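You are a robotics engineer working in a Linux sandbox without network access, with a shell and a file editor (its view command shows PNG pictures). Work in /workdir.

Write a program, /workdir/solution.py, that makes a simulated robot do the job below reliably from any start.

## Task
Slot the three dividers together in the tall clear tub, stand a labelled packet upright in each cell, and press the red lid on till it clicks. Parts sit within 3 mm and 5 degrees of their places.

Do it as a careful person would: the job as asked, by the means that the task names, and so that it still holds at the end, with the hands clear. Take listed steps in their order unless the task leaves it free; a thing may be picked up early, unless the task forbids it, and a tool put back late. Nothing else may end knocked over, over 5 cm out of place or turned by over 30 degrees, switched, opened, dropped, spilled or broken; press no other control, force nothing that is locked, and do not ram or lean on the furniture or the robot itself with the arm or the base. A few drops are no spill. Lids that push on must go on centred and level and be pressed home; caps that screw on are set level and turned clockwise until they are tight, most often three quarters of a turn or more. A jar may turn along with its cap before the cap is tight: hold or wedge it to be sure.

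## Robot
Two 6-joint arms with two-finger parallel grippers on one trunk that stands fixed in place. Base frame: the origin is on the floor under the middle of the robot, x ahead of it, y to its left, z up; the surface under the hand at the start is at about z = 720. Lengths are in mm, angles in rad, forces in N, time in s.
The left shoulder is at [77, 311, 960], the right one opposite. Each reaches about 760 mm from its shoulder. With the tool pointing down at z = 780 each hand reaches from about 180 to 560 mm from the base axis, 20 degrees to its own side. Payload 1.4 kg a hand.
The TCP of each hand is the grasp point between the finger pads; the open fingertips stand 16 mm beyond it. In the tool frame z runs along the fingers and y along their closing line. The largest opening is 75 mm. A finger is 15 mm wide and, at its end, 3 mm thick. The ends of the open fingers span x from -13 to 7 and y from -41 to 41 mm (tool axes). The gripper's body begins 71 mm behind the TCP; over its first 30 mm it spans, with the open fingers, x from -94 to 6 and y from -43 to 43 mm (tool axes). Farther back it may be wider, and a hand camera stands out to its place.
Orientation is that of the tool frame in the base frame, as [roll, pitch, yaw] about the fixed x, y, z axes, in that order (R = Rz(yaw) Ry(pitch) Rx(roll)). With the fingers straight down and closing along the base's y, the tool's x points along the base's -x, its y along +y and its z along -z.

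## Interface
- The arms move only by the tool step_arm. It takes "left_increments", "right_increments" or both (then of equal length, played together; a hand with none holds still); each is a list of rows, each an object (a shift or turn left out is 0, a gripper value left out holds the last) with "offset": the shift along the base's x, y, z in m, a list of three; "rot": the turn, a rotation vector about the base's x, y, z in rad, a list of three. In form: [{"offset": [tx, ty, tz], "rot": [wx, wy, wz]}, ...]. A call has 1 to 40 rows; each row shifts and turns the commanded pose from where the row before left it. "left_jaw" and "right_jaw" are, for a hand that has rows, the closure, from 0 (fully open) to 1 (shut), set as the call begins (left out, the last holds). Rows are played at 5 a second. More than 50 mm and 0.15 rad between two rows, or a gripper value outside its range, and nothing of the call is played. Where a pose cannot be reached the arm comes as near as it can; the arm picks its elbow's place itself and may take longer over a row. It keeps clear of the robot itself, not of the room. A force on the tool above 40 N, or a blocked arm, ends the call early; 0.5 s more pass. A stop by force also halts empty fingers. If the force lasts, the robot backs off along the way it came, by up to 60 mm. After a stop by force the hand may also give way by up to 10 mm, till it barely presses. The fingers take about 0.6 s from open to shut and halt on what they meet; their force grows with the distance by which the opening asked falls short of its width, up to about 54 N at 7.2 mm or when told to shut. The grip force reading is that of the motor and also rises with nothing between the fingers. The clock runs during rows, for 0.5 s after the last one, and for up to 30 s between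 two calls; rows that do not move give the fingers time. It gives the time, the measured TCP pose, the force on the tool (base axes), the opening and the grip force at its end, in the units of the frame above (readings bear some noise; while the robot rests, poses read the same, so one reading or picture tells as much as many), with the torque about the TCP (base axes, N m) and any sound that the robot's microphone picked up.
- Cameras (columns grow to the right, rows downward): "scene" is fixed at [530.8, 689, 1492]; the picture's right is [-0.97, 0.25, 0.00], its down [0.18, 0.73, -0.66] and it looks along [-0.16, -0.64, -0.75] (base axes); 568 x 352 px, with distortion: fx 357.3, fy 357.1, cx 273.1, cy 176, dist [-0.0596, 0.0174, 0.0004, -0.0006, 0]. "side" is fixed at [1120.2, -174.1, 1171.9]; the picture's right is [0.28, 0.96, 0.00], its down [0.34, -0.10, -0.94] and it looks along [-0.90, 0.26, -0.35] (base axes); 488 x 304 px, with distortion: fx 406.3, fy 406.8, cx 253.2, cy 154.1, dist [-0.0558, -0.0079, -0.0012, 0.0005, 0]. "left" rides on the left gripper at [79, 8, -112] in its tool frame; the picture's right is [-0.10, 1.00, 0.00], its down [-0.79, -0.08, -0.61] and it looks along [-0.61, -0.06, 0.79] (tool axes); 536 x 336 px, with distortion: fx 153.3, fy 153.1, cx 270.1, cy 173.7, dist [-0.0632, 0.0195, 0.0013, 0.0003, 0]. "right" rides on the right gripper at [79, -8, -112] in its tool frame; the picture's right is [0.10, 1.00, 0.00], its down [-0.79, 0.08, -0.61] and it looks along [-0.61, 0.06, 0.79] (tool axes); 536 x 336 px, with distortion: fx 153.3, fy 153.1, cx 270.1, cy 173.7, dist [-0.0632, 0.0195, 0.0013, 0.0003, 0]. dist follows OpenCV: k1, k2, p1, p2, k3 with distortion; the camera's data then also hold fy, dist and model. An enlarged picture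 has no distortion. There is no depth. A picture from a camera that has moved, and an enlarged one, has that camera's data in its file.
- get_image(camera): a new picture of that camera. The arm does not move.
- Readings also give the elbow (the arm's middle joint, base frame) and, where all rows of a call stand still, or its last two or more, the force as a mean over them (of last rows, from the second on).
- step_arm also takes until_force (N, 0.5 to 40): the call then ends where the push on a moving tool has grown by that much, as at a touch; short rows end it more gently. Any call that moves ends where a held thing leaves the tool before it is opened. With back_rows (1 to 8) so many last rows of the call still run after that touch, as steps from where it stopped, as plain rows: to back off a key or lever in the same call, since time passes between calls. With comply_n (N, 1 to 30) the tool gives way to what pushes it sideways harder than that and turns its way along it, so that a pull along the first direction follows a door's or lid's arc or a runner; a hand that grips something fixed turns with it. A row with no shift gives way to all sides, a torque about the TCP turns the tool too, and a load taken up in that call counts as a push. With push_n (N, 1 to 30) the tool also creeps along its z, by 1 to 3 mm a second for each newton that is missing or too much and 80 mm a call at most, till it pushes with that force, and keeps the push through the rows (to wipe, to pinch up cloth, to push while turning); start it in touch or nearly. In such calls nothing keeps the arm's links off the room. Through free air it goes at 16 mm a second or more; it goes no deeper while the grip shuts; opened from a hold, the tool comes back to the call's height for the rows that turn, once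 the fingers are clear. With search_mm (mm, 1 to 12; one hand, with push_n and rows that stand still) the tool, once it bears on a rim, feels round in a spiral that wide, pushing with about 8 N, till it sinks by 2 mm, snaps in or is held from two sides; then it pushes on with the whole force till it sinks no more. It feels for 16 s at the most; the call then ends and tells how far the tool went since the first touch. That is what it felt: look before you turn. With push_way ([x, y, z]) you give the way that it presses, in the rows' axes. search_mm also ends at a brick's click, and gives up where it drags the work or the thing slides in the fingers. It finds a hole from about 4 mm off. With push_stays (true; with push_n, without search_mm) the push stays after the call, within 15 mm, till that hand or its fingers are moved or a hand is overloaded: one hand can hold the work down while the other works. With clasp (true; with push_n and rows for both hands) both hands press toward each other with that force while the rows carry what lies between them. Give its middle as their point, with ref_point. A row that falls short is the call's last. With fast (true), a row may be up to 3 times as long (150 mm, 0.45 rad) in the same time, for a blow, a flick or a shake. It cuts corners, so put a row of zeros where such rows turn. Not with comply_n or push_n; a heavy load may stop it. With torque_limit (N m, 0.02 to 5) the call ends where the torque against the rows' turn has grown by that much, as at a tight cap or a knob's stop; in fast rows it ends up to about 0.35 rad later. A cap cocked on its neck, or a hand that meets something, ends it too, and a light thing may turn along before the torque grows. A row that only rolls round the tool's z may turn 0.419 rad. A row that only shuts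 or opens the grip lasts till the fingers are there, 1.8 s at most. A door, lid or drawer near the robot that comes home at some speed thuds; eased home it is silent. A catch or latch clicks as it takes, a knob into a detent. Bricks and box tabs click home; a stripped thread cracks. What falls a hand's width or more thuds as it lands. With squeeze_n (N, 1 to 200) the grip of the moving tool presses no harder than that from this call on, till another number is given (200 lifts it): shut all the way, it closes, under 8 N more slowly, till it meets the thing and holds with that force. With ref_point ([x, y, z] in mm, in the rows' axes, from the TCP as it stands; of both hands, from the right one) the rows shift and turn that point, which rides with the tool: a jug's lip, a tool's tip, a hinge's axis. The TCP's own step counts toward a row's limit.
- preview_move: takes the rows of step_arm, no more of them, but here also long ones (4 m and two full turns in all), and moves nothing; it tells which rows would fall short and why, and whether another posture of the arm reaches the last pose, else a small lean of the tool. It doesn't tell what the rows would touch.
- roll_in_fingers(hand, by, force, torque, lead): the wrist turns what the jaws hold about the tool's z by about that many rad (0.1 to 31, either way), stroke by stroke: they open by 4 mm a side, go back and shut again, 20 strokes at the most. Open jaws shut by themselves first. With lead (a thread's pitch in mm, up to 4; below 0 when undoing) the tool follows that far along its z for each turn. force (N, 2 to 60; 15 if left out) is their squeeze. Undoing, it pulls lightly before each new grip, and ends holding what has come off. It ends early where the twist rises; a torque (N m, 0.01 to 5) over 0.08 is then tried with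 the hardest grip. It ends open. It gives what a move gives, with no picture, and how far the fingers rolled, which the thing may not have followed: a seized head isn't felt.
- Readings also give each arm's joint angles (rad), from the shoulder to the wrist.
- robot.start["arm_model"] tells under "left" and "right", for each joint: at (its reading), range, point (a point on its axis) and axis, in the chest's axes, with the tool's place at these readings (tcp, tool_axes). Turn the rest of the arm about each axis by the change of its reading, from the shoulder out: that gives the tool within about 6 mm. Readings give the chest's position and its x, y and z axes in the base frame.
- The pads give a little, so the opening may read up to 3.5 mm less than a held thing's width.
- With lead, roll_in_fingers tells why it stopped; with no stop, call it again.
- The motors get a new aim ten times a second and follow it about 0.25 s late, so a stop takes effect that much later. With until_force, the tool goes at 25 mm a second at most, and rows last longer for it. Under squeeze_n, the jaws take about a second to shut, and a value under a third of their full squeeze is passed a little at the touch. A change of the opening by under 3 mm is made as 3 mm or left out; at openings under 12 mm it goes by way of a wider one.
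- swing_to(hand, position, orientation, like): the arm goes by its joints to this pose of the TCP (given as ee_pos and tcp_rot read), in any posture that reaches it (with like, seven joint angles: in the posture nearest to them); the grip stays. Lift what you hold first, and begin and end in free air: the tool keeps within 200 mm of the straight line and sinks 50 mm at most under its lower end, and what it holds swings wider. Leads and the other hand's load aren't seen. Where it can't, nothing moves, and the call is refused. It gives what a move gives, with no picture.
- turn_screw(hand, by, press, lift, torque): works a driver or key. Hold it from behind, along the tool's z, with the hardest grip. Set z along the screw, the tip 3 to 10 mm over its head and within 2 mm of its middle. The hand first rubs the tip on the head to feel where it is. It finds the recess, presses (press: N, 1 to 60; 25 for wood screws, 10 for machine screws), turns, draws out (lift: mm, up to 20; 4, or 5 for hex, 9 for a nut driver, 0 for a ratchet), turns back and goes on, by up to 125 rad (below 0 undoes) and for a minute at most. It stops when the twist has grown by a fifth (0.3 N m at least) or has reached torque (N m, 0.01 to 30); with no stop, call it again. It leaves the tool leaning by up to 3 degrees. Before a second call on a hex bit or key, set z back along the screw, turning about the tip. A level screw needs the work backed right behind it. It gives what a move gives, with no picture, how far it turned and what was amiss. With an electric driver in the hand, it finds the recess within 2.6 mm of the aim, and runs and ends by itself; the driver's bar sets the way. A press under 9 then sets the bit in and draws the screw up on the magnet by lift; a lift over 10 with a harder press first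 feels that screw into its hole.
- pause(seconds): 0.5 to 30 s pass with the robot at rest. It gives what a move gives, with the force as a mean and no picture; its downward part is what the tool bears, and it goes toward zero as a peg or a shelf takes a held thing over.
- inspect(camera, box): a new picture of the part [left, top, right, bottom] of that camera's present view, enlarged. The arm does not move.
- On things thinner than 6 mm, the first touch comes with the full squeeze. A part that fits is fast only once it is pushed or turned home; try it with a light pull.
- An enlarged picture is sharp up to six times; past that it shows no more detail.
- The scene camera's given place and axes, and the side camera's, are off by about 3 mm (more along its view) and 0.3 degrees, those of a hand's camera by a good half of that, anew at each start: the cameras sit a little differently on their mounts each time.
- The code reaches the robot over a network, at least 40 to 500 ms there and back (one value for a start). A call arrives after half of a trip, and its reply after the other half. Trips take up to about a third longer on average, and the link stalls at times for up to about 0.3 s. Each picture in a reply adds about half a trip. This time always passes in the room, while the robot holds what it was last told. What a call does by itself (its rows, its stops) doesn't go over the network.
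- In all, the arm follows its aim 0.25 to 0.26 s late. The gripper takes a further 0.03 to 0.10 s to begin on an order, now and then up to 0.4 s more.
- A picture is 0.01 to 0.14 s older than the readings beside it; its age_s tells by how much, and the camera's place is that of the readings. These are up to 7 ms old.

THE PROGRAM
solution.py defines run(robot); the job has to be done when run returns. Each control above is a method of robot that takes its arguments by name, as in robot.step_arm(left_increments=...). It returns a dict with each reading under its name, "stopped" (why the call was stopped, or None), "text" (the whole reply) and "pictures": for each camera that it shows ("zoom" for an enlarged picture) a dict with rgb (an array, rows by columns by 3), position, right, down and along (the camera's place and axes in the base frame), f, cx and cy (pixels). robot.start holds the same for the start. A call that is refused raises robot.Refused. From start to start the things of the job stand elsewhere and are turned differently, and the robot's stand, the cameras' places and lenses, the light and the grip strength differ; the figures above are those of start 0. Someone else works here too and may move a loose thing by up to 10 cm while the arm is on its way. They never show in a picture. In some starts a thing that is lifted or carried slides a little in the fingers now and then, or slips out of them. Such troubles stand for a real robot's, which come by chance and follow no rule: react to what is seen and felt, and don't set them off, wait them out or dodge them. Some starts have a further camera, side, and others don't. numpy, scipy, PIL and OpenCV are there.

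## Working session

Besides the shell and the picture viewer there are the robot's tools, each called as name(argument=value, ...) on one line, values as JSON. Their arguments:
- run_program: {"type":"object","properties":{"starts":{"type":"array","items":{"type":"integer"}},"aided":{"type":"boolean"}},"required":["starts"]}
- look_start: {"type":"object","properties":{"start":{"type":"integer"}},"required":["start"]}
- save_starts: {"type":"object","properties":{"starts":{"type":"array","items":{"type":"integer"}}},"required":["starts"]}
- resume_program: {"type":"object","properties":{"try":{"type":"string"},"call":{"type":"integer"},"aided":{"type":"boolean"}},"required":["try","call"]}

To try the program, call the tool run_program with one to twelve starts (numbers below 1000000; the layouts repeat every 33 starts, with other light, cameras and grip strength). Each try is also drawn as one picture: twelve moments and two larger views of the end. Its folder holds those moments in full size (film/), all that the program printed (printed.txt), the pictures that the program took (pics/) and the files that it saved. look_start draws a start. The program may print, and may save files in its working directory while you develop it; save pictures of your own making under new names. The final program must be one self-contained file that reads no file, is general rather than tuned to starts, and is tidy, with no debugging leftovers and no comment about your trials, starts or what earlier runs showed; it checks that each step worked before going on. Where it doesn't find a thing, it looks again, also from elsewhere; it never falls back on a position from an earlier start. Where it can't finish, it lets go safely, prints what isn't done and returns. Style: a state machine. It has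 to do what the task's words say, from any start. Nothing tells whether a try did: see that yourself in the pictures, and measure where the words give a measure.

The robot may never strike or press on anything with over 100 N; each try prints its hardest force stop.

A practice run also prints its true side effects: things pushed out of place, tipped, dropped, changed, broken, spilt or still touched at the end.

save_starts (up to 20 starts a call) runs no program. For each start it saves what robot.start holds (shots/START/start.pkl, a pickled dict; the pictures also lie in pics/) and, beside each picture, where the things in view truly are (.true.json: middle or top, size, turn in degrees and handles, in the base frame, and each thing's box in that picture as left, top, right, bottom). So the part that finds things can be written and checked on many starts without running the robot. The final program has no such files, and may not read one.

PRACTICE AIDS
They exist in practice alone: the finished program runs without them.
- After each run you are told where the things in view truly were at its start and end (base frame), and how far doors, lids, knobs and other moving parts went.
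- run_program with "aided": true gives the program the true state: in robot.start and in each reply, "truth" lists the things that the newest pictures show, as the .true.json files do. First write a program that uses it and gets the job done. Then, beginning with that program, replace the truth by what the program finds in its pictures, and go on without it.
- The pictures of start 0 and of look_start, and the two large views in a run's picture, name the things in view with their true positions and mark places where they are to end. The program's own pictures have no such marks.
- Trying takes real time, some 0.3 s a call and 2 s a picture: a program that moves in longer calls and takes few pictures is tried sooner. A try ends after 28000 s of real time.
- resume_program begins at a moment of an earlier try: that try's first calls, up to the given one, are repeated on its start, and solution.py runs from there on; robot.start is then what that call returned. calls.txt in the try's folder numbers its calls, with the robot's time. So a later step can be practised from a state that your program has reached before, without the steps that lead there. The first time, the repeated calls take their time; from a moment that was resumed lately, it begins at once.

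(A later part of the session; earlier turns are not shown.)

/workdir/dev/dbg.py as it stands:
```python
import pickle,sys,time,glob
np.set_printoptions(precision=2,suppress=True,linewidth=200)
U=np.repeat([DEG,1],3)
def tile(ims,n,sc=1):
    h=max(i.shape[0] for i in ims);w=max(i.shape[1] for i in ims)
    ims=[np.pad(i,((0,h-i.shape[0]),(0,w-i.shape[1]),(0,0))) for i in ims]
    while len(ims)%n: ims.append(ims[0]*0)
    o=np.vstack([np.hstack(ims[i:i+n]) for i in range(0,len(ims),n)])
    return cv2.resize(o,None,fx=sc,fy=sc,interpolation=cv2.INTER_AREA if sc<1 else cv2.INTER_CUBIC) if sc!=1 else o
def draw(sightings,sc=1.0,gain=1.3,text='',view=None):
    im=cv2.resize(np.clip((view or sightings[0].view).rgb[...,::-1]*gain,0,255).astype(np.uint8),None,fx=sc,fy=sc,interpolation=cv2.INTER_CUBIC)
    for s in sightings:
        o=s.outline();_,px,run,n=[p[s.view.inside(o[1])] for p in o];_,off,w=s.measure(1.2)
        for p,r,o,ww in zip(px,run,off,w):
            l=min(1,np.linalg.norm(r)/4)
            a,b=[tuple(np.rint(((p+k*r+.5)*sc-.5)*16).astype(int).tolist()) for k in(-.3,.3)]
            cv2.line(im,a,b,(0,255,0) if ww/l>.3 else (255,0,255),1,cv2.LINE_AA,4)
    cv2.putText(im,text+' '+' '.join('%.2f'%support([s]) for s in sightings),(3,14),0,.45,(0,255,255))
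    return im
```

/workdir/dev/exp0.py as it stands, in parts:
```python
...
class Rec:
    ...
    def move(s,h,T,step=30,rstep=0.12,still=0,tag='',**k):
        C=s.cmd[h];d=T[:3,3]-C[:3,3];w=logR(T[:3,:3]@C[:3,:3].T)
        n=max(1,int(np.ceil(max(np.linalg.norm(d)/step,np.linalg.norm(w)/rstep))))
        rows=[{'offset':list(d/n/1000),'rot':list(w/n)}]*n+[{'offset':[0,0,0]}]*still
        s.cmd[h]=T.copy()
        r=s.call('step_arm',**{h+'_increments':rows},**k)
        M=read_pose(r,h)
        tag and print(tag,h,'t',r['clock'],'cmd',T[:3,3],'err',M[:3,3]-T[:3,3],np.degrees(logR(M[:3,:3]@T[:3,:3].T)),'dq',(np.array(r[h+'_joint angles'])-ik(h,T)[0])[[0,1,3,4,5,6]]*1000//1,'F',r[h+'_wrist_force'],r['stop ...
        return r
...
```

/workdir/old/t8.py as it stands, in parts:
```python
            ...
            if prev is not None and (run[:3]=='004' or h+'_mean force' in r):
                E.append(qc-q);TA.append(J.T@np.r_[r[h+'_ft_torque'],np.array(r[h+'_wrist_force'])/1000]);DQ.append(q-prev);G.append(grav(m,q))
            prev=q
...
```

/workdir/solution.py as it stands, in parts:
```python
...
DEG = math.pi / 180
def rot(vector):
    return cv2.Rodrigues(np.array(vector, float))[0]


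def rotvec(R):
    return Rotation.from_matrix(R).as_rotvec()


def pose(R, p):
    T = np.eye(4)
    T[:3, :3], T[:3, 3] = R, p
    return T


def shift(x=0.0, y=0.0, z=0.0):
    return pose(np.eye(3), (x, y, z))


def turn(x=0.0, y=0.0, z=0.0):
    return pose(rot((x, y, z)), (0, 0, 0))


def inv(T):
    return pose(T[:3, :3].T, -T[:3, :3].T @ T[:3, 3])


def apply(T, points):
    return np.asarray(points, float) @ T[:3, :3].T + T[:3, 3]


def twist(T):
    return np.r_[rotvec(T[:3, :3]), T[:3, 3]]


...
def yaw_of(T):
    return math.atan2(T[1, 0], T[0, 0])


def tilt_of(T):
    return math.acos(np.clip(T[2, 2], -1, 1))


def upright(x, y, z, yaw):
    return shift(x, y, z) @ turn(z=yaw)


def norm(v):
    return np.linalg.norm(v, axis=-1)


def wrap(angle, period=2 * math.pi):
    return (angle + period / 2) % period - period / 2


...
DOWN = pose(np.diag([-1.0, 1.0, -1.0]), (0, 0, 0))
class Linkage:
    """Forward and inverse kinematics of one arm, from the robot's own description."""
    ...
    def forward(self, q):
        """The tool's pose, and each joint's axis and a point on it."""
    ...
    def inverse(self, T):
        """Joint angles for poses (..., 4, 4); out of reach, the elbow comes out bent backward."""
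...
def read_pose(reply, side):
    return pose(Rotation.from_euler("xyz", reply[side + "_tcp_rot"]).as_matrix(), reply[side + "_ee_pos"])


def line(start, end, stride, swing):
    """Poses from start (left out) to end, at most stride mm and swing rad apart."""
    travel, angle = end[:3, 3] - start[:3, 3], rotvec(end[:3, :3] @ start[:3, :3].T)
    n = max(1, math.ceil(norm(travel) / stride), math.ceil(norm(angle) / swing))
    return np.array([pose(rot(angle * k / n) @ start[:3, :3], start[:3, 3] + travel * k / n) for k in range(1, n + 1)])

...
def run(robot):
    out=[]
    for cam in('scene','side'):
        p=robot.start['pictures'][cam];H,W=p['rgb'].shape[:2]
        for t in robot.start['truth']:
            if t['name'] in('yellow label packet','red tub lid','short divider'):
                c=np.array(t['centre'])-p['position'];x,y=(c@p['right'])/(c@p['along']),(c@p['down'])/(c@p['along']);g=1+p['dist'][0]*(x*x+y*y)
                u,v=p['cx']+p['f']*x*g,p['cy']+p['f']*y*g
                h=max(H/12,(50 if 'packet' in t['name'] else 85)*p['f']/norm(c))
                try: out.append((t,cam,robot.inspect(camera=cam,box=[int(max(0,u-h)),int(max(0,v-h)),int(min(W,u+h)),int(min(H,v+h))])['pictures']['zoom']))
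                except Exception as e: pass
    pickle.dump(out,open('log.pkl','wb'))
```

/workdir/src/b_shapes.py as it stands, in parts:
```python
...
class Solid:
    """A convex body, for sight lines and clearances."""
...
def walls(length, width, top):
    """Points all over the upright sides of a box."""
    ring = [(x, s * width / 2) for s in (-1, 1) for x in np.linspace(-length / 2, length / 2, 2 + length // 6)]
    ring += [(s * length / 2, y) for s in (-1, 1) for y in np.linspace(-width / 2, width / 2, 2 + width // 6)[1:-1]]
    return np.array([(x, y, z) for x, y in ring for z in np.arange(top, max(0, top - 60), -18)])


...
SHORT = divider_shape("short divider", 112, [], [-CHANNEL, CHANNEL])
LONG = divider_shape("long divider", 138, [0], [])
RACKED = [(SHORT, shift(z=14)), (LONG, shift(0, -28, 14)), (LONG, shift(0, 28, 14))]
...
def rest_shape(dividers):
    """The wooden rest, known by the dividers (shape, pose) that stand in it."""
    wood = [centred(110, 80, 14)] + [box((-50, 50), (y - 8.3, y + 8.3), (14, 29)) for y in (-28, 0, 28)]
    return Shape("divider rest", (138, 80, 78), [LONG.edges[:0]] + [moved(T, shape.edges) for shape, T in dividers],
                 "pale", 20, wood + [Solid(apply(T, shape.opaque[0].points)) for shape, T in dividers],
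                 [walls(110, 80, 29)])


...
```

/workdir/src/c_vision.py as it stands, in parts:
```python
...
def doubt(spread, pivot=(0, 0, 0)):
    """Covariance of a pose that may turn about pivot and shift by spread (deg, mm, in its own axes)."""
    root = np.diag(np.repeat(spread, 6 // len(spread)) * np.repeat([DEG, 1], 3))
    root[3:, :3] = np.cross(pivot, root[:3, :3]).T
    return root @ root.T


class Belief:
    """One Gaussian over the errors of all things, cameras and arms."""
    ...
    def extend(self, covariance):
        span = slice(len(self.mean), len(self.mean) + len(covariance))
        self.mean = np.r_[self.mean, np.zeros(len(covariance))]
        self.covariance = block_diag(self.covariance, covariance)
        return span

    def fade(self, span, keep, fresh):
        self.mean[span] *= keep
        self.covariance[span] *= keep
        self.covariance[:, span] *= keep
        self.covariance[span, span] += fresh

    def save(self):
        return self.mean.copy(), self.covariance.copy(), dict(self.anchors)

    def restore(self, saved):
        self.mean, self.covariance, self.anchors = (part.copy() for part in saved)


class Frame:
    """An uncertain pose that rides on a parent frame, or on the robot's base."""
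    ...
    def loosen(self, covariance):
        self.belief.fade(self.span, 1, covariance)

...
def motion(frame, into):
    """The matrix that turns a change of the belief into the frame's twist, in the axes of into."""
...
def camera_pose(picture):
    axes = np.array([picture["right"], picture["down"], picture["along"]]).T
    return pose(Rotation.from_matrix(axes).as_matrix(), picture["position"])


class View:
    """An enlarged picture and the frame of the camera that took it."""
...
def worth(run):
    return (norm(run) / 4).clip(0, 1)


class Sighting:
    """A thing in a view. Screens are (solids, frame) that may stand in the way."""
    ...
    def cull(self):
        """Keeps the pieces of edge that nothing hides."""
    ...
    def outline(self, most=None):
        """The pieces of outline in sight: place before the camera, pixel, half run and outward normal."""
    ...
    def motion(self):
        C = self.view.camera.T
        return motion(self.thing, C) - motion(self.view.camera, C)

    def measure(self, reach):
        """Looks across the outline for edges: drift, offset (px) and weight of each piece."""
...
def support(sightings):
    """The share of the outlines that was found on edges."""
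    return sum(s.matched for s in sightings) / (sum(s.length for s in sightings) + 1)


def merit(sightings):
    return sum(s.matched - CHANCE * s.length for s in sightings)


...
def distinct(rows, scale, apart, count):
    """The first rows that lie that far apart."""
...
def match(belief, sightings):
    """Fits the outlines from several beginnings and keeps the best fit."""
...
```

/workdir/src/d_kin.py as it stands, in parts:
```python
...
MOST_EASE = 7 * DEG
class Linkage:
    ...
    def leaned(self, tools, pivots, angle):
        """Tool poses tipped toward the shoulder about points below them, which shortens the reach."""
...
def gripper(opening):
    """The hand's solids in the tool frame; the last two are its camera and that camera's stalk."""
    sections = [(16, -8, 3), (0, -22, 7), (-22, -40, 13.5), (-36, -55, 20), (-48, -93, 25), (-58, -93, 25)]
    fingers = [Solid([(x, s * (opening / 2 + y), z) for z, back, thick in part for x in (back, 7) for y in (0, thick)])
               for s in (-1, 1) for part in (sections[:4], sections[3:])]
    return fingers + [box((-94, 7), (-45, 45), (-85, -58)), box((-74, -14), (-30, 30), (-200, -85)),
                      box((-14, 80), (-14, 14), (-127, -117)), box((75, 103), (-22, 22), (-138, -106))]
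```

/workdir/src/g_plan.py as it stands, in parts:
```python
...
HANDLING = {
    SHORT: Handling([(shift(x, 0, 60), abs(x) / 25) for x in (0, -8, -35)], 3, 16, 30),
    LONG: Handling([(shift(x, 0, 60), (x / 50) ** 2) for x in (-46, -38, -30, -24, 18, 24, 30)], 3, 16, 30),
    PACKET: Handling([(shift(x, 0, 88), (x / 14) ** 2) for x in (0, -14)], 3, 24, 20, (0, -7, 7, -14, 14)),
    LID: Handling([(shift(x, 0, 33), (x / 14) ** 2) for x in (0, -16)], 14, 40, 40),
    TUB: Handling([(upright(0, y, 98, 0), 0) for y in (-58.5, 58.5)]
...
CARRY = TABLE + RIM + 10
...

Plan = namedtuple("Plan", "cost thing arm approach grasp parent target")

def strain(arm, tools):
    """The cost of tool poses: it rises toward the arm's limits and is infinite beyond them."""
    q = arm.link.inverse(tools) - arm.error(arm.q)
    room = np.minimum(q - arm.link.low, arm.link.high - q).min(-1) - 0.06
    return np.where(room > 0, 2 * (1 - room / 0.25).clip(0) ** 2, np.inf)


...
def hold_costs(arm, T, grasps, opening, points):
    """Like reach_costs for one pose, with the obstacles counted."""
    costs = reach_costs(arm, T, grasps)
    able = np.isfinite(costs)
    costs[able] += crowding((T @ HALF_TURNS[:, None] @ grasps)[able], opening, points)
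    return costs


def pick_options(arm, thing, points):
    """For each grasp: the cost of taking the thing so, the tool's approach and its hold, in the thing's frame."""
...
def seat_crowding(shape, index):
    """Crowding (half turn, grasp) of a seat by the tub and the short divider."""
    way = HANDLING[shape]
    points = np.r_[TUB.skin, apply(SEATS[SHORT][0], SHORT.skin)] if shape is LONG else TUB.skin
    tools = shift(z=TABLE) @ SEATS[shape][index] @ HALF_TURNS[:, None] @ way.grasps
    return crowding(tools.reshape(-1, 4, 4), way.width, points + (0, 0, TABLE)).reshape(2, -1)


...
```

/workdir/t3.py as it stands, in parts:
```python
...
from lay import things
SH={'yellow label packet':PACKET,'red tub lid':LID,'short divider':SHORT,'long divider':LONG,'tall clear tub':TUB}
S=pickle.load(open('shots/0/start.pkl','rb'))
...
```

```bash
cd /workdir && cat > src/e_arm.py <<'E'


# ---------------------------------------------------------------- moving a soft arm

class Arm:
    """One arm, and the frame of its tool as it truly stands.

    The joints' readings are off by fixed offsets, the wrist's sag, the base joint's slack and a rest that
    changes with posture; the belief learns these from the hand's camera. Each joint is aimed ahead of its
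    goal by what its friction holds it back.
    """

    parent = None
    REST_DOUBT = np.diag(np.square([0.1, 0.06, 0.06, 0.12, 0.12, 0.12])) * DEG ** 2

    def __init__(self, robot, side, belief):
        self.robot, self.side, self.belief = robot, side, belief
        self.link = Linkage(robot.start["arm_model"][side], np.round(robot.start["chest position"]))
        fixed = belief.extend(np.diag(np.square([1, 1, 1, 2.5, 2.5, 2.5, 0.2, 0.2, 0.1])) * DEG ** 2)
        belief.mean[fixed][6:] = np.array([0.45, 0.45, -0.2]) * DEG
        self.rest = belief.extend(self.REST_DOUBT)
        self.span = slice(fixed.start, self.rest.stop)
        self.q = self.aim = self.link.inverse(read_pose(robot.start, side))
        self.slack, self.gap, self.reply, self.known = 0.0, 75.0, robot.start, (None,)
        self.friction = np.array([6.5, 21, 14, 10, 12, 11]) * 1e-3
        out = np.sign(self.link.base[1])
        self.post = shift(290, 360 * out, 1020) @ turn(z=-60 * DEG * out) @ turn(y=-30 * DEG) @ DOWN

    def error_terms(self, q, slack):
        T, axes, points = self.link.forward(q)
        terms = np.c_[np.eye(6), np.zeros((6, 3)), np.eye(6)]
        terms[[3, 4], [6, 7]] = -0.012 * np.cross(axes[3:5], apply(T, (-44, 0, -120)) - points[3:5])[:, 2]
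        terms[0, 8] = slack
        return terms

    def error(self, q, slack=0.0):
        return self.error_terms(q, slack) @ self.belief.mean[self.span]

    def posture(self):
        """The believed pose of the tool, the basis of its errors, and the places of the joints."""
        errors = self.belief.mean[self.span]
        key = self.q.tobytes(), errors.tobytes()
        if key != self.known[0]:
            terms = self.error_terms(self.q, self.slack)
            T, axes, points = self.link.forward(self.q + terms @ errors)
            twists = np.c_[axes @ T[:3, :3], np.cross(axes, T[:3, 3] - points) @ T[:3, :3]]
            self.known = key, T, twists.T @ terms, points
        return self.known[1:]

    @property
    def T(self):
        return self.posture()[0]

    @property
    def basis(self):
        return self.posture()[1]

    def limbs(self):
        joints, cube = self.posture()[2], np.array(list(product((-36, 36), repeat=3)))
        motor = joints[4] + 70 * np.sign(joints[4] - self.link.base) * np.abs(self.link.forward(self.q)[1][4])
        return [Solid(np.r_[a + cube, b + cube]) for a, b in zip(joints[:5], [*joints[1:5], motor])]

    def note(self, read):
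        """Takes in a new reading of the tool's pose."""
        q = self.link.inverse(read)
        keep = math.exp(-norm(q - self.q) / 0.5)
        self.belief.fade(self.rest, keep, (1 - keep ** 2) * self.REST_DOUBT)
        self.slack, self.q = float(np.clip(self.slack + (q - self.q)[0] / 0.0035, -1, 1)), q

    def call(self, rows, **options):
        self.reply = self.robot.step_arm(**{self.side + "_increments": rows}, **options)
        self.gap = self.reply[self.side + "_finger_gap"]
        self.note(read_pose(self.reply, self.side))
        return self.reply["stopped"]

    def play(self, aims):
        """Sends joint aims as rows of tool steps; tells whether all were played."""
        poses = [self.link.forward(self.aim)[0]]
        for aim in aims:
            poses.extend(line(poses[-1], self.link.forward(aim)[0], 45, 0.14))
        rows = [{"offset": ((b - a)[:3, 3] / 1000).tolist(), "rot": rotvec(b[:3, :3] @ a[:3, :3].T).tolist()}
                for a, b in zip(poses, poses[1:])]
        for first in range(0, len(rows), 40):
            if self.call(rows[first:first + 40]):
                self.aim = self.q
                return False
        self.aim = aims[-1]
        return True

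    def follow(self, goals, still=1):
        """Leads the joints through true angles."""
        ways = np.diff([self.q + self.error(self.q, self.slack), *goals], axis=0)
        ways = np.sign(ways) * (np.abs(ways) * len(goals) > 0.001)
        readings = [goal - self.error(goal, way[0] or self.slack) for goal, way in zip(goals, ways)]
        aims = [self.q + ways[0] * self.friction, *(readings + ways * self.friction)]
        return self.play(aims + aims[-1:] * still)

    def eased(self, tool, pivot):
        """Joint angles for a tool pose, leaning about pivot (tool frame) where the elbow would be too straight."""
        for angle in np.linspace(0, MOST_EASE, 29):
            q = self.link.inverse(self.link.leaned(tool, apply(tool, pivot), angle))
            if q[2] > self.link.low[2] + 0.04:
                break
        return q.clip(self.link.low + self.error(self.q), self.link.high + self.error(self.q) - 0.02)

    def slide(self, tool, pivot=(0, 0, 0), stride=10):
        """Goes in a straight line."""
        return self.follow([self.eased(T, pivot) for T in line(self.T, tool, stride, 0.05)])

    def travel(self, tool, load, floor):
        """Swings to a pose, with the hand and the load's corners (tool frame) kept above floor."""
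        corners = np.concatenate([load] + [solid.points for solid in gripper(round(self.gap))])
        start, end = self.q + self.error(self.q), self.eased(tool, load.mean(0))
        steps, path = 1 + int(np.abs(end - start) @ (1.5, 1.5, 1, 1, 1, 0.7) / 0.14), []
        for k in range(1, steps):
            q = start + (end - start) * k / steps
            while apply(self.link.forward(q)[0], corners)[:, 2].min() < floor + min(20, 7 * k, 7 * (steps - k)):
                q[1] -= 0.005
            path.append(q)
        return self.follow(path + [end], still=2)

    def miss(self, tool, points):
        """How far points (tool frame) are from where the pose would put them: sideways and upward."""
        apart = apply(self.T, points) - apply(tool, points)
        return norm(apart[:, :2]).max(), apart[:, 2].mean()

    def settle(self, tool, points, within=0.7, heights=(-3, 3)):
        """Nudges the joints till points (tool frame) are over their places; the stiff shoulder rests if it can."""
        pivot = np.mean(points, 0)
        tool = self.link.forward(self.eased(tool, pivot))[0]
        for _ in range(5):
            aside, above = self.miss(tool, points)
            if aside < within and heights[0] <= above <= heights[1]:
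                break
            goals = self.link.inverse(np.array([shift(z=z) @ tool for z in np.linspace(*heights, 41)]))
            turns = np.abs(goals[:, 1] - (self.q + self.error(self.q))[1])
            self.follow([goals[turns.argmin() if turns.min() < 0.001 else 20]], still=2)

    def jaws(self, opening, squeeze=30):
        self.call([{"offset": [0, 0, 0]}] * (3 if opening else 7),
                  **{self.side + "_jaw": 1 - opening / 75}, squeeze_n=squeeze)
E
cat > src/f_world.py <<'E'


# ---------------------------------------------------------------- the things on the table

class Camera(Frame):
    """A camera, fixed in the room or riding on an arm."""

    def __init__(self, robot, name, belief, arm=None):
        self.robot, self.name, self.lens = robot, name, robot.start["pictures"][name]
        self.mount = (inv(read_pose(robot.start, name)) if arm else np.eye(4)) @ camera_pose(self.lens)
        super().__init__(belief, self.mount, (0.2, 0.2, 0.2, 1.8, 1.8, 3) if arm else (0.3, 0.3, 0.3, 3, 3, 6), arm)

    def view(self, points):
        """An enlarged picture of the points, or None if they are out of sight."""
        local, lens = apply(inv(self.T), points), self.lens
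        slopes = local[:, :2] / np.maximum(local[:, 2:], 10)
        spread = np.minimum((slopes ** 2).sum(1, keepdims=True), 1)
        pixels = slopes * (1 + lens.get("dist", [0])[0] * spread) * lens["f"] + (lens["cx"], lens["cy"])
        size = np.array(lens["rgb"].shape[1::-1])
        M = motion(self, self.T)[:2]
        margin = 3 + 2 * lens["f"] * math.sqrt(np.trace(M @ self.belief.covariance @ M.T))
        low, high = (pixels.min(0) - margin).clip(0, size), (pixels.max(0) + margin).clip(0, size)
        if (high - low).min() < 6:
            return None
        half = size * max(((high - low) / size).max(), 1 / 6) / 2
        middle = ((low + high) / 2).clip(half, size - half)
        frame = np.rint(np.r_[middle - half, middle + half]).astype(int).tolist()
        picture = self.robot.inspect(camera=self.name, box=frame)["pictures"]["zoom"]
        if self.parent:
            self.parent.note(camera_pose(picture) @ inv(self.mount))
        return View(picture, self)


class Thing(Frame):
    """A part of the job; it stands on the table, sits in another thing or is held by an arm."""

    def __init__(self, belief, shape):
        super().__init__(belief, np.eye(4), (0, 0))
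        self.shape, self.found, self.seat = shape, False, None

    def corners(self):
        return apply(self.T, self.shape.bulk.points)

    def stand(self, T):
        lean = 0.8 if self.shape in (PACKET, LID) else 0.2
        self.put(T, doubt((lean, lean, 3, 4, 4, lean)))

    def unsettle(self, scale):
        """Allows for a nudge, or a slide in the fingers, since the thing was last seen."""
        if isinstance(self.parent, Arm):
            give = 0.5 if self.shape in (PACKET, TUB) else 0.05
            self.loosen(doubt(scale * np.array([give, 2, give, 2, 0.05, 2]), inv(self.local)[:3, 3]))
        elif self.parent:
            self.loosen(doubt(scale * np.array([0.2, 0.05, 0.1, 0.3, 0.2, 0.05])))
        else:
            self.loosen(doubt(scale * np.array([0, 0, 1.5, 2, 2, 0])))


BENCH = [(230, 650, y, y + 315) for y in (-480, -165, 150)]
SEEN, CLEARLY_SEEN = 0.38, 0.5


class World:
    """The arms, cameras and things, and the looking that keeps the belief about them true."""

    def __init__(self, robot):
        self.belief = belief = Belief()
        self.arms = [Arm(robot, side, belief) for side in ("right", "left")]
        self.cameras = [Camera(robot, "scene", belief)] + [Camera(robot, a.side, belief, a) for a in self.arms]
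        self.tub, self.rest, self.lid = (Thing(belief, shape) for shape in (TUB, REST, LID))
        self.dividers = [Thing(belief, shape) for shape, _ in RACKED]
        self.packets = [Thing(belief, PACKET) for _ in SEATS[PACKET]]
        self.parts = [*self.dividers, *self.packets, self.lid]
        self.base = Frame(belief, np.eye(4), (0, 0))
        for divider, (_, slot) in zip(self.dividers, RACKED):
            divider.put(slot, doubt((0.5, 0.05, 0.2, 0.5, 0.3, 0.05)), self.rest)

    def others(self, *things):
        return [t for t in (self.tub, self.rest, *self.parts) if t.found and t not in things]

    def inside(self, holder):
        return [part for part in self.parts if part.parent is holder]

    def obstacles(self, *ignored):
        chest = apply(shift(50, 0, 800), walls(250, 870, 65))
        return np.concatenate([chest[chest[:, 0] > 100]] + [apply(t.T, t.shape.skin) for t in self.others(*ignored)])

    def sightings(self, views, things):
        result = []
        for view in views:
            robot = [(gripper(round(arm.gap))[:-2], arm) for arm in self.arms]
            robot += [(arm.limbs(), self.base) for arm in self.arms if arm is not view.camera.parent]
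            result += [Sighting(view, thing, robot + [(t.shape.opaque, t) for t in self.others(thing)])
                       for thing in things]
        return result

    def look(self, things, cameras=None):
        """Measures the things anew; returns those that are not where they were believed to be."""
        points = np.concatenate([thing.corners() for thing in things])
        views = [view for view in (camera.view(points) for camera in cameras or self.cameras) if view]
        movable = dict.fromkeys(things + [t.parent for t in things if isinstance(t.parent, Thing)])
        prior = self.belief.save()

        def attempt(wanted, doubted):
            self.belief.restore(prior)
            for thing in movable:
                thing.unsettle(4 if thing in doubted or any(t.parent is thing for t in doubted) else 1)
            sightings = self.sightings(views, wanted)
            if sightings:
                match(self.belief, sightings)
            shares = {t: support([s for s in sightings if s.thing is t]) for t in wanted}
            return merit(sightings) - 5 * len(doubted), shares, self.belief.save()

        best = attempt(things, [])
        doubted = [t for t in things if best[1][t] < CLEARLY_SEEN and t.seat is None]
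        if doubted:
            best = max(best, attempt(things, doubted), key=lambda result: result[0])
        self.belief.restore(best[2])
        missing = [t for t in things if best[1][t] < SEEN]
        if missing:
            attempt([t for t in things if t not in missing], [t for t in doubted if t not in missing])
        return missing

    def sweep(self, thing, region, cameras):
        """Upright poses in the region (x from, to, y from, to) where the thing's outline shows: score, x, y, yaw."""
        corners = list(product(region[:2], region[2:], (TABLE, TABLE + thing.shape.height)))
        views = [view for view in (camera.view(np.array(corners) + 45 * np.sign(corners - np.mean(corners, 0)) * (1, 1, 0))
                                   for camera in cameras) if view]
        grid = np.array(list(product(*[np.arange(-50, 51, 5)] * 2, [0])), np.float32)
        saved, found = self.belief.save(), []
        for x, y, yaw in product(np.arange(*region[:2], 105) + 52, np.arange(*region[2:], 105) + 52,
                                 np.arange(0, math.pi, min(0.2, 14 / thing.shape.length))):
            thing.stand(upright(x, y, TABLE, yaw))
            total = np.zeros(len(grid))
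            for view in views:
                sighting = Sighting(view, thing)
                if thing.shape is not TUB:
                    sighting.cull()
                place, _, run, normal = sighting.outline(80)
                if len(place):
                    pixels = view.pixels(place.astype(np.float32) + (grid @ view.camera.T[:3, :3].astype(np.float32))[:, None])
                    total += view.score(thing.shape, pixels, run, normal, 2) / (worth(run).sum() + 2)
            found += [(total[k], x + grid[k, 0], y + grid[k, 1], yaw) for k in np.argsort(-total)[:12]]
        self.belief.restore(saved)
        return found

    def seek(self, things, regions, cameras=None):
        """Searches the regions for lost things of one shape; tells whether all were found."""
        things, cameras = list(things), cameras or self.cameras
        if things == [self.rest]:
            self.rest.shape = rest_shape([(d.shape, d.local) for d in self.inside(self.rest)])
        found = np.array([row for region in regions for row in self.sweep(things[0], region, cameras)])
        for other in self.others():
            if not other.parent:
                found = found[other.shape.bulk.gap(apply(inv(other.T), found[:, 1:] * (1, 1, 0) + (0, 0, TABLE + 10))) > 8]
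        for score, x, y, yaw in distinct(found[np.argsort(-found[:, 0])], (0, 1, 1, 0), 25, len(things) + 3):
            if not things or score < 0.08 * len(cameras):
                break
            thing = things[0]
            thing.stand(upright(x, y, TABLE, yaw))
            group = [thing] + self.inside(thing)
            shown = group[1:] if thing is self.rest else group[:1]
            for member in group:
                member.found = True
            if len(self.look(shown, cameras)) < len(shown):
                things.pop(0)
            else:
                for member in group:
                    member.found = False
        return not things
E
cat > src/h_job.py <<'E'


# ---------------------------------------------------------------- the job

TIPS = np.array([(-8.0, 0, 16), (7, 0, 16)])


class GiveUp(Exception):
    pass


class Job:
    """The state machine: each state is a method that returns the next state."""

    def __init__(self, robot):
        self.world = World(robot)
        self.plan, self.tries, self.area = None, Counter(), None

    def attempt(self, what, most):
        self.tries[what] += 1
        if self.tries[what] > most:
            raise GiveUp("could not " + (what if isinstance(what, str) else f"{what[0]} the {what[1].shape.name}"))

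    # ---- helpers

    def held(self, arm):
        return [t for t in self.world.others() if t.parent is arm]

    def load(self, arm):
        """The lowest corners of what the arm holds, or its fingertips, in the tool frame."""
        for thing in self.held(arm):
            corners = thing.shape.bulk.points
            return apply(thing.local, corners[corners[:, 2] < 1])
        return TIPS

    def raised(self, arm, tool):
        """The tool pose lifted until the load clears everything on the table."""
        floor = CARRY + (0 if self.held(arm) else 35 if self.world.lid.parent else 10)
        return shift(z=max(0, floor - apply(tool, self.load(arm))[:, 2].min())) @ tool

    def rise(self, arm):
        return arm.slide(self.raised(arm, arm.T), self.load(arm).mean(0))

    def go(self, arm, tool):
        return arm.travel(self.raised(arm, tool), self.load(arm), CARRY)

    def park(self, arm):
        if norm((arm.T - arm.post)[:3, 3]) > 40:
            arm.jaws(75)
            self.go(arm, arm.post)

    def peer(self, arm, target, swerve, roll):
        """Points the hand at a place from above."""
        out = target - arm.link.base
        bearing = math.atan2(out[1], out[0]) + swerve
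        at = apply(upright(*arm.link.base[:2], TABLE + 220, bearing), (np.clip(norm(out[:2]) - 50, 270, 440), 0, 0))
        lean = np.cross((0, 0, -1), target - at) / norm(target - at)
        tool = pose(rot(lean * min(1, 0.6 / norm(lean))), at) @ turn(z=bearing + roll) @ DOWN
        if np.isfinite(strain(arm, tool)):
            self.go(arm, tool)

    def find(self, things, near=None):
        """Searches near a place, then the whole bench, then from over it."""
        world = self.world
        for thing in things:
            for member in [thing] + world.inside(thing):
                member.found = False
        if near is not None and world.seek(things, [(near[0] - 157, near[0] + 157, near[1] - 157, near[1] + 157)]):
            return
        if not world.seek([t for t in things if not t.found], BENCH):
            raise GiveUp(f"could not find the {things[0].shape.name}")

    def free_seats(self):
        return {shape: [i for i in range(len(seats)) if not any(p.shape is shape and p.seat == i for p in self.world.parts)]
                for shape, seats in SEATS.items()}

    def loose(self):
        return [part for part in self.world.parts if part.seat is None]

    def goal(self):
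        """The tool pose that puts the held thing at its target."""
        return self.plan.parent.T @ self.plan.target @ inv(self.plan.thing.local)

    def misfit(self):
        """The thing's twist away from its target."""
        return twist(inv(self.plan.parent.T @ self.plan.target) @ self.plan.thing.T)

    def watch(self):
        """Looks at the held thing and where it goes; returns the state to turn to if either is gone."""
        world, thing = self.world, self.plan.thing
        missing = world.look([thing, world.tub] if self.plan.parent is world.tub else [thing])
        if thing in missing:
            raise GiveUp("lost the thing")
        if missing:
            raise GiveUp("lost the tub")

    # ---- states

    def survey(self):
        world = self.world
        for arm in world.arms:
            self.park(arm)
        if not any(world.seek([world.tub], BENCH, [camera]) for camera in world.cameras):
            raise GiveUp("could not find the tub")
        for arm, camera in zip(world.arms, world.cameras[1:]):
            for swerve, roll in (0, 0), (0.25, 1.2), (-0.25, 0), (0.1, -1.2):
                self.peer(arm, apply(world.tub.T, (0, 0, 50)), swerve, roll)
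                world.look([world.tub], [world.cameras[0], camera])
            self.park(arm)
        for things in [world.rest], [world.lid], world.packets:
            self.find(things)
        corners = np.concatenate([thing.corners() for thing in world.others()])
        self.area = Solid([(x + a, y + b, z) for x, y, _ in corners for a, b, z in product((-10, 10), (-10, 10), (0, CARRY))])
        return self.choose

    def choose(self):
        world, loose, seats = self.world, self.loose(), self.free_seats()
        if not loose:
            return self.press
        shape = loose[0].shape
        parts = [part for part in loose if part.shape is shape]
        self.plan = best_plan(world, parts, world.tub, [SEATS[shape][i] for i in seats[shape]])
        if not self.plan:
            raise GiveUp(f"cannot reach to put the {shape.name} in")
        return self.approach

    def approach(self):
        world, (_, thing, arm, approach, *_) = self.world, self.plan
        self.attempt(("pick up", thing), 6)
        for other in world.arms:
            if other is not arm:
                self.park(other)
        arm.jaws(HANDLING[thing.shape].opening)
        self.go(arm, thing.T @ approach)
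        if world.look([thing]):
            self.find([thing.parent or thing], thing.T[:3, 3])
            return self.choose
        return self.grip

    def grip(self):
        world, (_, thing, arm, approach, grasp, *_) = self.world, self.plan
        way = HANDLING[thing.shape]
        arm.slide(shift(z=30) @ thing.T @ approach)
        if world.look([thing]):
            self.rise(arm)
            return self.approach
        arm.settle(shift(z=30) @ thing.T @ approach, TIPS, 1.2, (-4, 8))
        arm.slide(thing.T @ approach, stride=6)
        arm.settle(thing.T @ approach, TIPS, 1.0, (-2, 3))
        grasp = shift(*((inv(thing.T) @ arm.T - grasp)[:3, 3] * (1, 0, 1))) @ grasp
        arm.jaws(0, way.squeeze)
        thing.put(inv(grasp), doubt((0.4, 1, 0.4, 1, 0.3, 1), grasp[:3, 3]), arm)
        return self.lift

    def lift(self):
        arm = self.plan.arm
        self.rise(arm)
        if self.world.look([self.plan.thing]):
            raise GiveUp("lost the thing")
        return self.carry

    def carry(self):
        self.go(self.plan.arm, self.goal())
        return self.watch() or self.insert

    def insert(self):
        _, thing, arm, *_ = self.plan
        self.attempt(("seat", thing), 5)
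        for height in {SHORT: (105, 84), LONG: (105, 84), PACKET: (105, 72), LID: (17,)}[thing.shape]:
            if height < 100:
                arm.slide(shift(z=height) @ self.goal(), self.load(arm).mean(0), 6)
            for _ in range(4):
                arm.settle(shift(z=height) @ self.goal(), self.load(arm), 0.8, (-3, 6))
                self.watch()
                if arm.miss(shift(z=height) @ self.goal(), self.load(arm))[0] < 1.5:
                    break
        arm.slide(shift(z=-3) @ self.goal(), self.load(arm).mean(0), 6)
        self.watch()
        return self.release

    def release(self):
        world, (_, thing, arm, _, _, parent, target) = self.world, self.plan
        T = thing.T
        arm.jaws(HANDLING[thing.shape].width + 9)
        thing.put(inv(parent.T) @ T, doubt((2, 2)), parent)
        self.rise(arm)
        arm.jaws(75)
        self.watch()
        thing.seat = int(np.argmin([norm((seat - target)[:3, 3]) for seat in SEATS[thing.shape]]))
        return self.choose

    def press(self):
        return None


def run(robot):
    job = Job(robot)
    state = job.survey
    try:
        while state:
            state = state()
    except GiveUp as reason:
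        print("Not finished:", reason)
E
cat >> src/g_plan.py <<'E'


def best_plan(world, things, parent, targets):
    """The cheapest way to bring one of the things to one of the targets (poses on parent), or None."""
    best, way = None, HANDLING[things[0].shape]
    for arm in world.arms:
        takes = [pick_options(arm, thing, world.obstacles(thing)) for thing in things]
        points = world.obstacles(*things) if len(things) == 1 else world.obstacles()
        for target in targets:
            put = hold_costs(arm, parent.T @ target, way.grasps, way.width, points)
            for thing, (take, approaches, holds) in zip(things, takes):
                half, k = np.unravel_index((take + put).argmin(), put.shape)
                if take[k] + put[half, k] < (best.cost if best else np.inf):
                    turned = target @ HALF_TURNS[half] @ way.grasps[k] @ inv(holds[k])
                    best = Plan(take[k] + put[half, k], thing, arm, approaches[k], holds[k], parent, turned)
    return best
E
cat > dev/hook.py <<'E'
# ======== development hooks (not part of the final program)
import os,traceback
NAMES={'packet':'yellow label packet','lid':'red tub lid','short divider':'short divider','long divider':'long divider','tub':'tall clear tub','divider rest':'divider rest'}
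class Dev: log=[];truth={};n=0;last=[];job=None;t0=time.time();moves=[];save=True;dir='.'
class Proxy:
    def __init__(s,r): s.r=r;s.start=r.start;s.Refused=r.Refused;Dev.log.append(('start',{},r.start))
    def __getattr__(s,name):
        def f(**k):
            r=getattr(s.r,name)(**k);rr=dict(r)
            if r.get('pictures'): rr['pictures']={c:dict(p,rgb=cv2.imencode('.png',np.asarray(p['rgb']))[1]) for c,p in r['pictures'].items()} if Dev.save else None
            Dev.log.append((name,k,rr))
            for t in r.get('truth') or []: Dev.truth[(t['name'],tuple(t['centre']))]=t
            if r.get('stopped'): print('   STOPPED',len(Dev.log)-1,r['stopped'])
            for key in r:
                if 'sound' in key: print('   SOUND',len(Dev.log)-1,key,r[key])
            return r
        return f
def versus(t):
    c=apply(t.T,(0,0,t.shape.height/2));T=[u for u in Dev.truth.values() if u['name']==NAMES[t.shape.name]]
    if not T: return ''
    u=min(T,key=lambda u:norm(c-u['centre']))
    return 'err %s yaw %.1f tilt %.1f/%s'%((c-u['centre']).round(1),wrap(yaw_of(t.T)-u.get('yaw',0)*DEG,math.pi)/DEG,tilt_of(t.T)/DEG,u.get('tilt'))
_sight=World.sightings
def sight(self,views,things):
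    Dev.last=views;return _sight(self,views,things)
World.sightings=sight
_look=World.look
def look(self,things,*a,**k):
    Dev.truth={};t0=time.process_time();r=_look(self,things,*a,**k);Dev.n+=1;dt=time.process_time()-t0
    S=_sight(self,Dev.last,things)
    for s in S: s.cull();s.measure(1.2)
    print('  look %d c%d %.1fs'%(Dev.n,len(Dev.log)-1,dt),' | '.join('%s%s %.2f (%s) %s'%('MISSING '*(t in r),t.shape.name[:6].strip(),support([s for s in S if s.thing is t]),' '.join('%s%.2f/%d'%(s.view.camera.name[0],support([s]),s.length) for s in S if s.thing is t),versus(t)) for t in things))
    p=Dev.job.plan
    if p and p.thing in things and p.thing.parent and p.thing.parent is not self.rest: print('       misfit',(twist(inv(p.parent.T@p.target)@p.thing.T)/U).round(1),'gap',p.arm.gap,'F',p.arm.reply[p.arm.side+'_wrist_force'],'slid',(twist(inv(p.grasp)@inv(p.thing.local))/U).round(1) if p.thing.parent is p.arm else '')
    if Dev.last: cv2.imwrite(Dev.dir+'/look%03d.jpg'%Dev.n,tile([draw([s for s in S if s.view is v],text='%d %s'%(Dev.n,v.camera.name)) for v in Dev.last],3),[1,88])
    return r
World.look=look
_play=Arm.play
def play(self,aims,*a,**k):
    q0=self.q;r=_play(self,aims,*a,**k);Dev.moves.append((self.side,q0,np.array(aims),self.q,self.reply[self.side+'_wrist_force'],self.reply[self.side+'_ft_torque'],len(Dev.log)-1));return r
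Arm.play=play
_settle=Arm.settle
def settle(self,tool,points,*a,**k):
    n=len(Dev.log);m=self.miss(tool,points);r=_settle(self,tool,points,*a,**k);print('       settle %.1f %.1f -> %.1f %.1f in %d'%(*m,*self.miss(tool,points),len(Dev.log)-n));return r
Arm.settle=settle
def traced(name):
    f=getattr(Job,name)
    def g(self,*a,**k):
        Dev.job=self;p=self.plan
        print(name.upper(),'c%d %.0fs'%(len(Dev.log)-1,time.time()-Dev.t0),*(('%s %s cost %.1f at %s grasp %s tilt %.0f to %s'%(p.thing.shape.name,p.arm.side,p.cost,p.thing.T[:2,3].round(),p.grasp[:3,3].round(),180-tilt_of(p.grasp)/DEG,p.target[:3,3].round()),) if name=='approach' else ()))
        return f(self,*a,**k)
    setattr(Job,name,g)
for name in list(vars(Job))[list(vars(Job)).index('survey'):]:
    if callable(getattr(Job,name,None)) and not name.startswith('_'): traced(name)
_run=run
def run(robot):
    cv2.setNumThreads(1)
    try: _run(Proxy(robot))
    except Exception: print(traceback.format_exc())
    finally:
        if Dev.save: pickle.dump(Dev.log,open('log.pkl','wb'));pickle.dump(Dev.moves,open('moves.pkl','wb'))
    print('END c%d %.0fs'%(len(Dev.log)-1,time.time()-Dev.t0))
E
cat > build.sh <<'E'
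#!/bin/bash
cd /workdir
if [ "$1" = final ]; then cat src/*.py > solution.py; else cat src/*.py dev/dbg.py dev/hook.py $1 > solution.py; fi
python3 -c "import ast;ast.parse(open('solution.py').read())" && wc -l solution.py
E
chmod +x build.sh; ./build.sh
```

```text
1330 solution.py
```

run_program(starts=[2], aided=true)

```text
start 2: the program ran to its end; ended at 110 s after 60 calls; force stops 0; side effects: none; picture: runs/010_start2/film.png
truly, at the start (base frame, mm): tall clear tub middle [432.0, -92.0, 770.0], turned -88.0 degrees; short divider middle [414.0, 60.0, 766.0], turned -14.0 degrees; long divider middle [420.0, 87.0, 766.0], turned -14.0 degrees; long divider middle [407.0, 32.0, 766.0], turned -14.0 degrees; yellow label packet middle [305.0, -34.0, 764.0], turned 117.0 degrees; yellow label packet middle [434.0, -366.0, 764.0], turned 8.0 degrees; yellow label packet middle [319.0, -218.0, 764.0], turned -42.0 degrees; yellow label packet middle [515.0, -333.0, 764.0], turned 41.0 degrees; yellow label packet middle [593.0, -60.0, 764.0], turned -168.0 degrees; yellow label packet middle [410.0, -274.0, 764.0], turned 86.0 degrees; red tub lid middle [421.0, 322.0, 736.0], turned 169.0 degrees; flour scoop middle [600.0, -230.0, 736.0], turned -86.0 degrees; divider rest middle [414.0, 60.0, 734.0], turned -104.0 degrees; small zip bag middle [582.0, 32.0, 722.0]; kitchen scale tare button middle [674.0, -115.0, 739.0], slid to -0.0 (shut 0.0, open 2.0)
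truly, at the end (base frame, mm): tall clear tub middle [432.0, -92.0, 770.0], turned -88.0 degrees; short divider middle [414.0, 60.0, 766.0], turned -14.0 degrees; long divider middle [420.0, 87.0, 766.0], turned -14.0 degrees; long divider middle [407.0, 32.0, 766.0], turned -14.0 degrees; yellow label packet middle [305.0, -34.0, 764.0], turned 117.0 degrees; yellow label packet middle [434.0, -366.0, 764.0], turned 8.0 degrees; yellow label packet middle [319.0, -218.0, 764.0], turned -42.0 degrees; yellow label packet middle [515.0, -333.0, 764.0], turned 41.0 degrees; yellow label packet middle [593.0, -60.0, 764.0], turned -168.0 degrees; yellow label packet middle [410.0, -274.0, 764.0], turned 86.0 degrees; red tub lid middle [421.0, 322.0, 736.0], turned 169.0 degrees; divider rest middle [414.0, 60.0, 734.0], turned -104.0 degrees
truly, parts that move: kitchen scale tare button slides from 0 (shut) to 2 (open) mm: -0 at the start, -0 to -0 on the way, -0 at the end
SURVEY c0 0s
  look 1 c8 0.4s MISSING tub 0.22 (s0.22/324) err [-75.  89.   0.] yaw -26.1 tilt 0.0/0
  look 2 c9 0.3s tub 0.59 (s0.59/290) err [-3.7 -0.6 -0. ] yaw 0.1 tilt 0.0/0
  look 3 c12 0.6s tub 0.68 (s0.60/296 r0.79/206) err [-1.1 -0.3  0. ] yaw 0.0 tilt 0.1/0
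  look 4 c15 0.5s tub 0.83 (s0.78/296 r0.89/205) err [-0.6 -0.5  0. ] yaw 0.1 tilt 0.1/0
  look 5 c18 0.4s tub 0.70 (s0.53/234 r0.81/326) err [ 1.7 -1.8  0. ] yaw 0.2 tilt 0.1/0
  look 6 c21 0.4s tub 0.72 (s0.62/300 r0.85/259) err [ 1.6 -1.7  0. ] yaw 0.1 tilt 0.0/0
  look 7 c28 0.6s tub 0.76 (s0.72/300 l0.80/253) err [ 2.2 -1.9  0. ] yaw 0.1 tilt 0.1/0
  look 8 c31 0.5s tub 0.76 (s0.60/300 l0.93/271) err [ 6.1 -4.   0. ] yaw -0.4 tilt 0.1/0
  look 9 c34 0.5s tub 0.75 (s0.64/300 l0.86/298) err [ 7.3 -5.1  0. ] yaw -0.6 tilt 0.2/0
  look 10 c37 0.4s tub 0.79 (s0.68/300 l0.90/297) err [ 7.5 -5.9  0. ] yaw -0.6 tilt 0.3/0
  look 11 c51 0.2s MISSING short 0.00 (s0.00/0 r0.00/0 l0.00/0) err [ 3. -3.  0.] yaw 2.6 tilt 0.0/0 | MISSING long d 0.00 (s0.00/0 r0.00/0 l0.00/0) err [ 2.6 -2.6  0. ] yaw 2.6 tilt 0.0/0 | MISSING long d 0.00 (s0.00/0 r0.00/0 l0.00/0) err [ 4.4 -2.4  0. ] yaw 2.6 tilt 0.0/0
  look 12 c54 0.2s MISSING short 0.00 (s0.00/0 r0.00/0 l0.00/0) err [ 43. -18.   0.] yaw -3.2 tilt 0.0/0 | MISSING long d 0.00 (s0.00/0 r0.00/0 l0.00/0) err [ 45.3 -18.3   0. ] yaw -3.2 tilt 0.0/0 | MISSING long d 0.00 (s0.00/0 r0.00/0 l0.00/0) err [ 41.7 -16.7   0. ] yaw -3.2 tilt 0.0/0
  look 13 c57 0.2s MISSING short 0.00 (s0.00/0 r0.00/0 l0.00/0) err [ 13. -33.   0.] yaw -3.2 tilt 0.0/0 | MISSING long d 0.00 (s0.00/0 r0.00/0 l0.00/0) err [28.3 21.7  0. ] yaw -3.2 tilt 0.0/0 | MISSING long d 0.00 (s0.00/0 r0.00/0 l0.00/0) err [ 11.7 -31.7   0. ] yaw -3.2 tilt 0.0/0
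  look 14 c60 0.2s MISSING short 0.00 (s0.00/0 r0.00/0 l0.00/0) err [ 78. -23.   0.] yaw 2.6 tilt 0.0/0 | MISSING long d 0.00 (s0.00/0 r0.00/0 l0.00/0) err [ 77.6 -22.6   0. ] yaw 2.6 tilt 0.0/0 | MISSING long d 0.00 (s0.00/0 r0.00/0 l0.00/0) err [ 79.4 -22.4   0. ] yaw 2.6 tilt 0.0/0
Not finished: could not find the divider rest
END c60 86s
```

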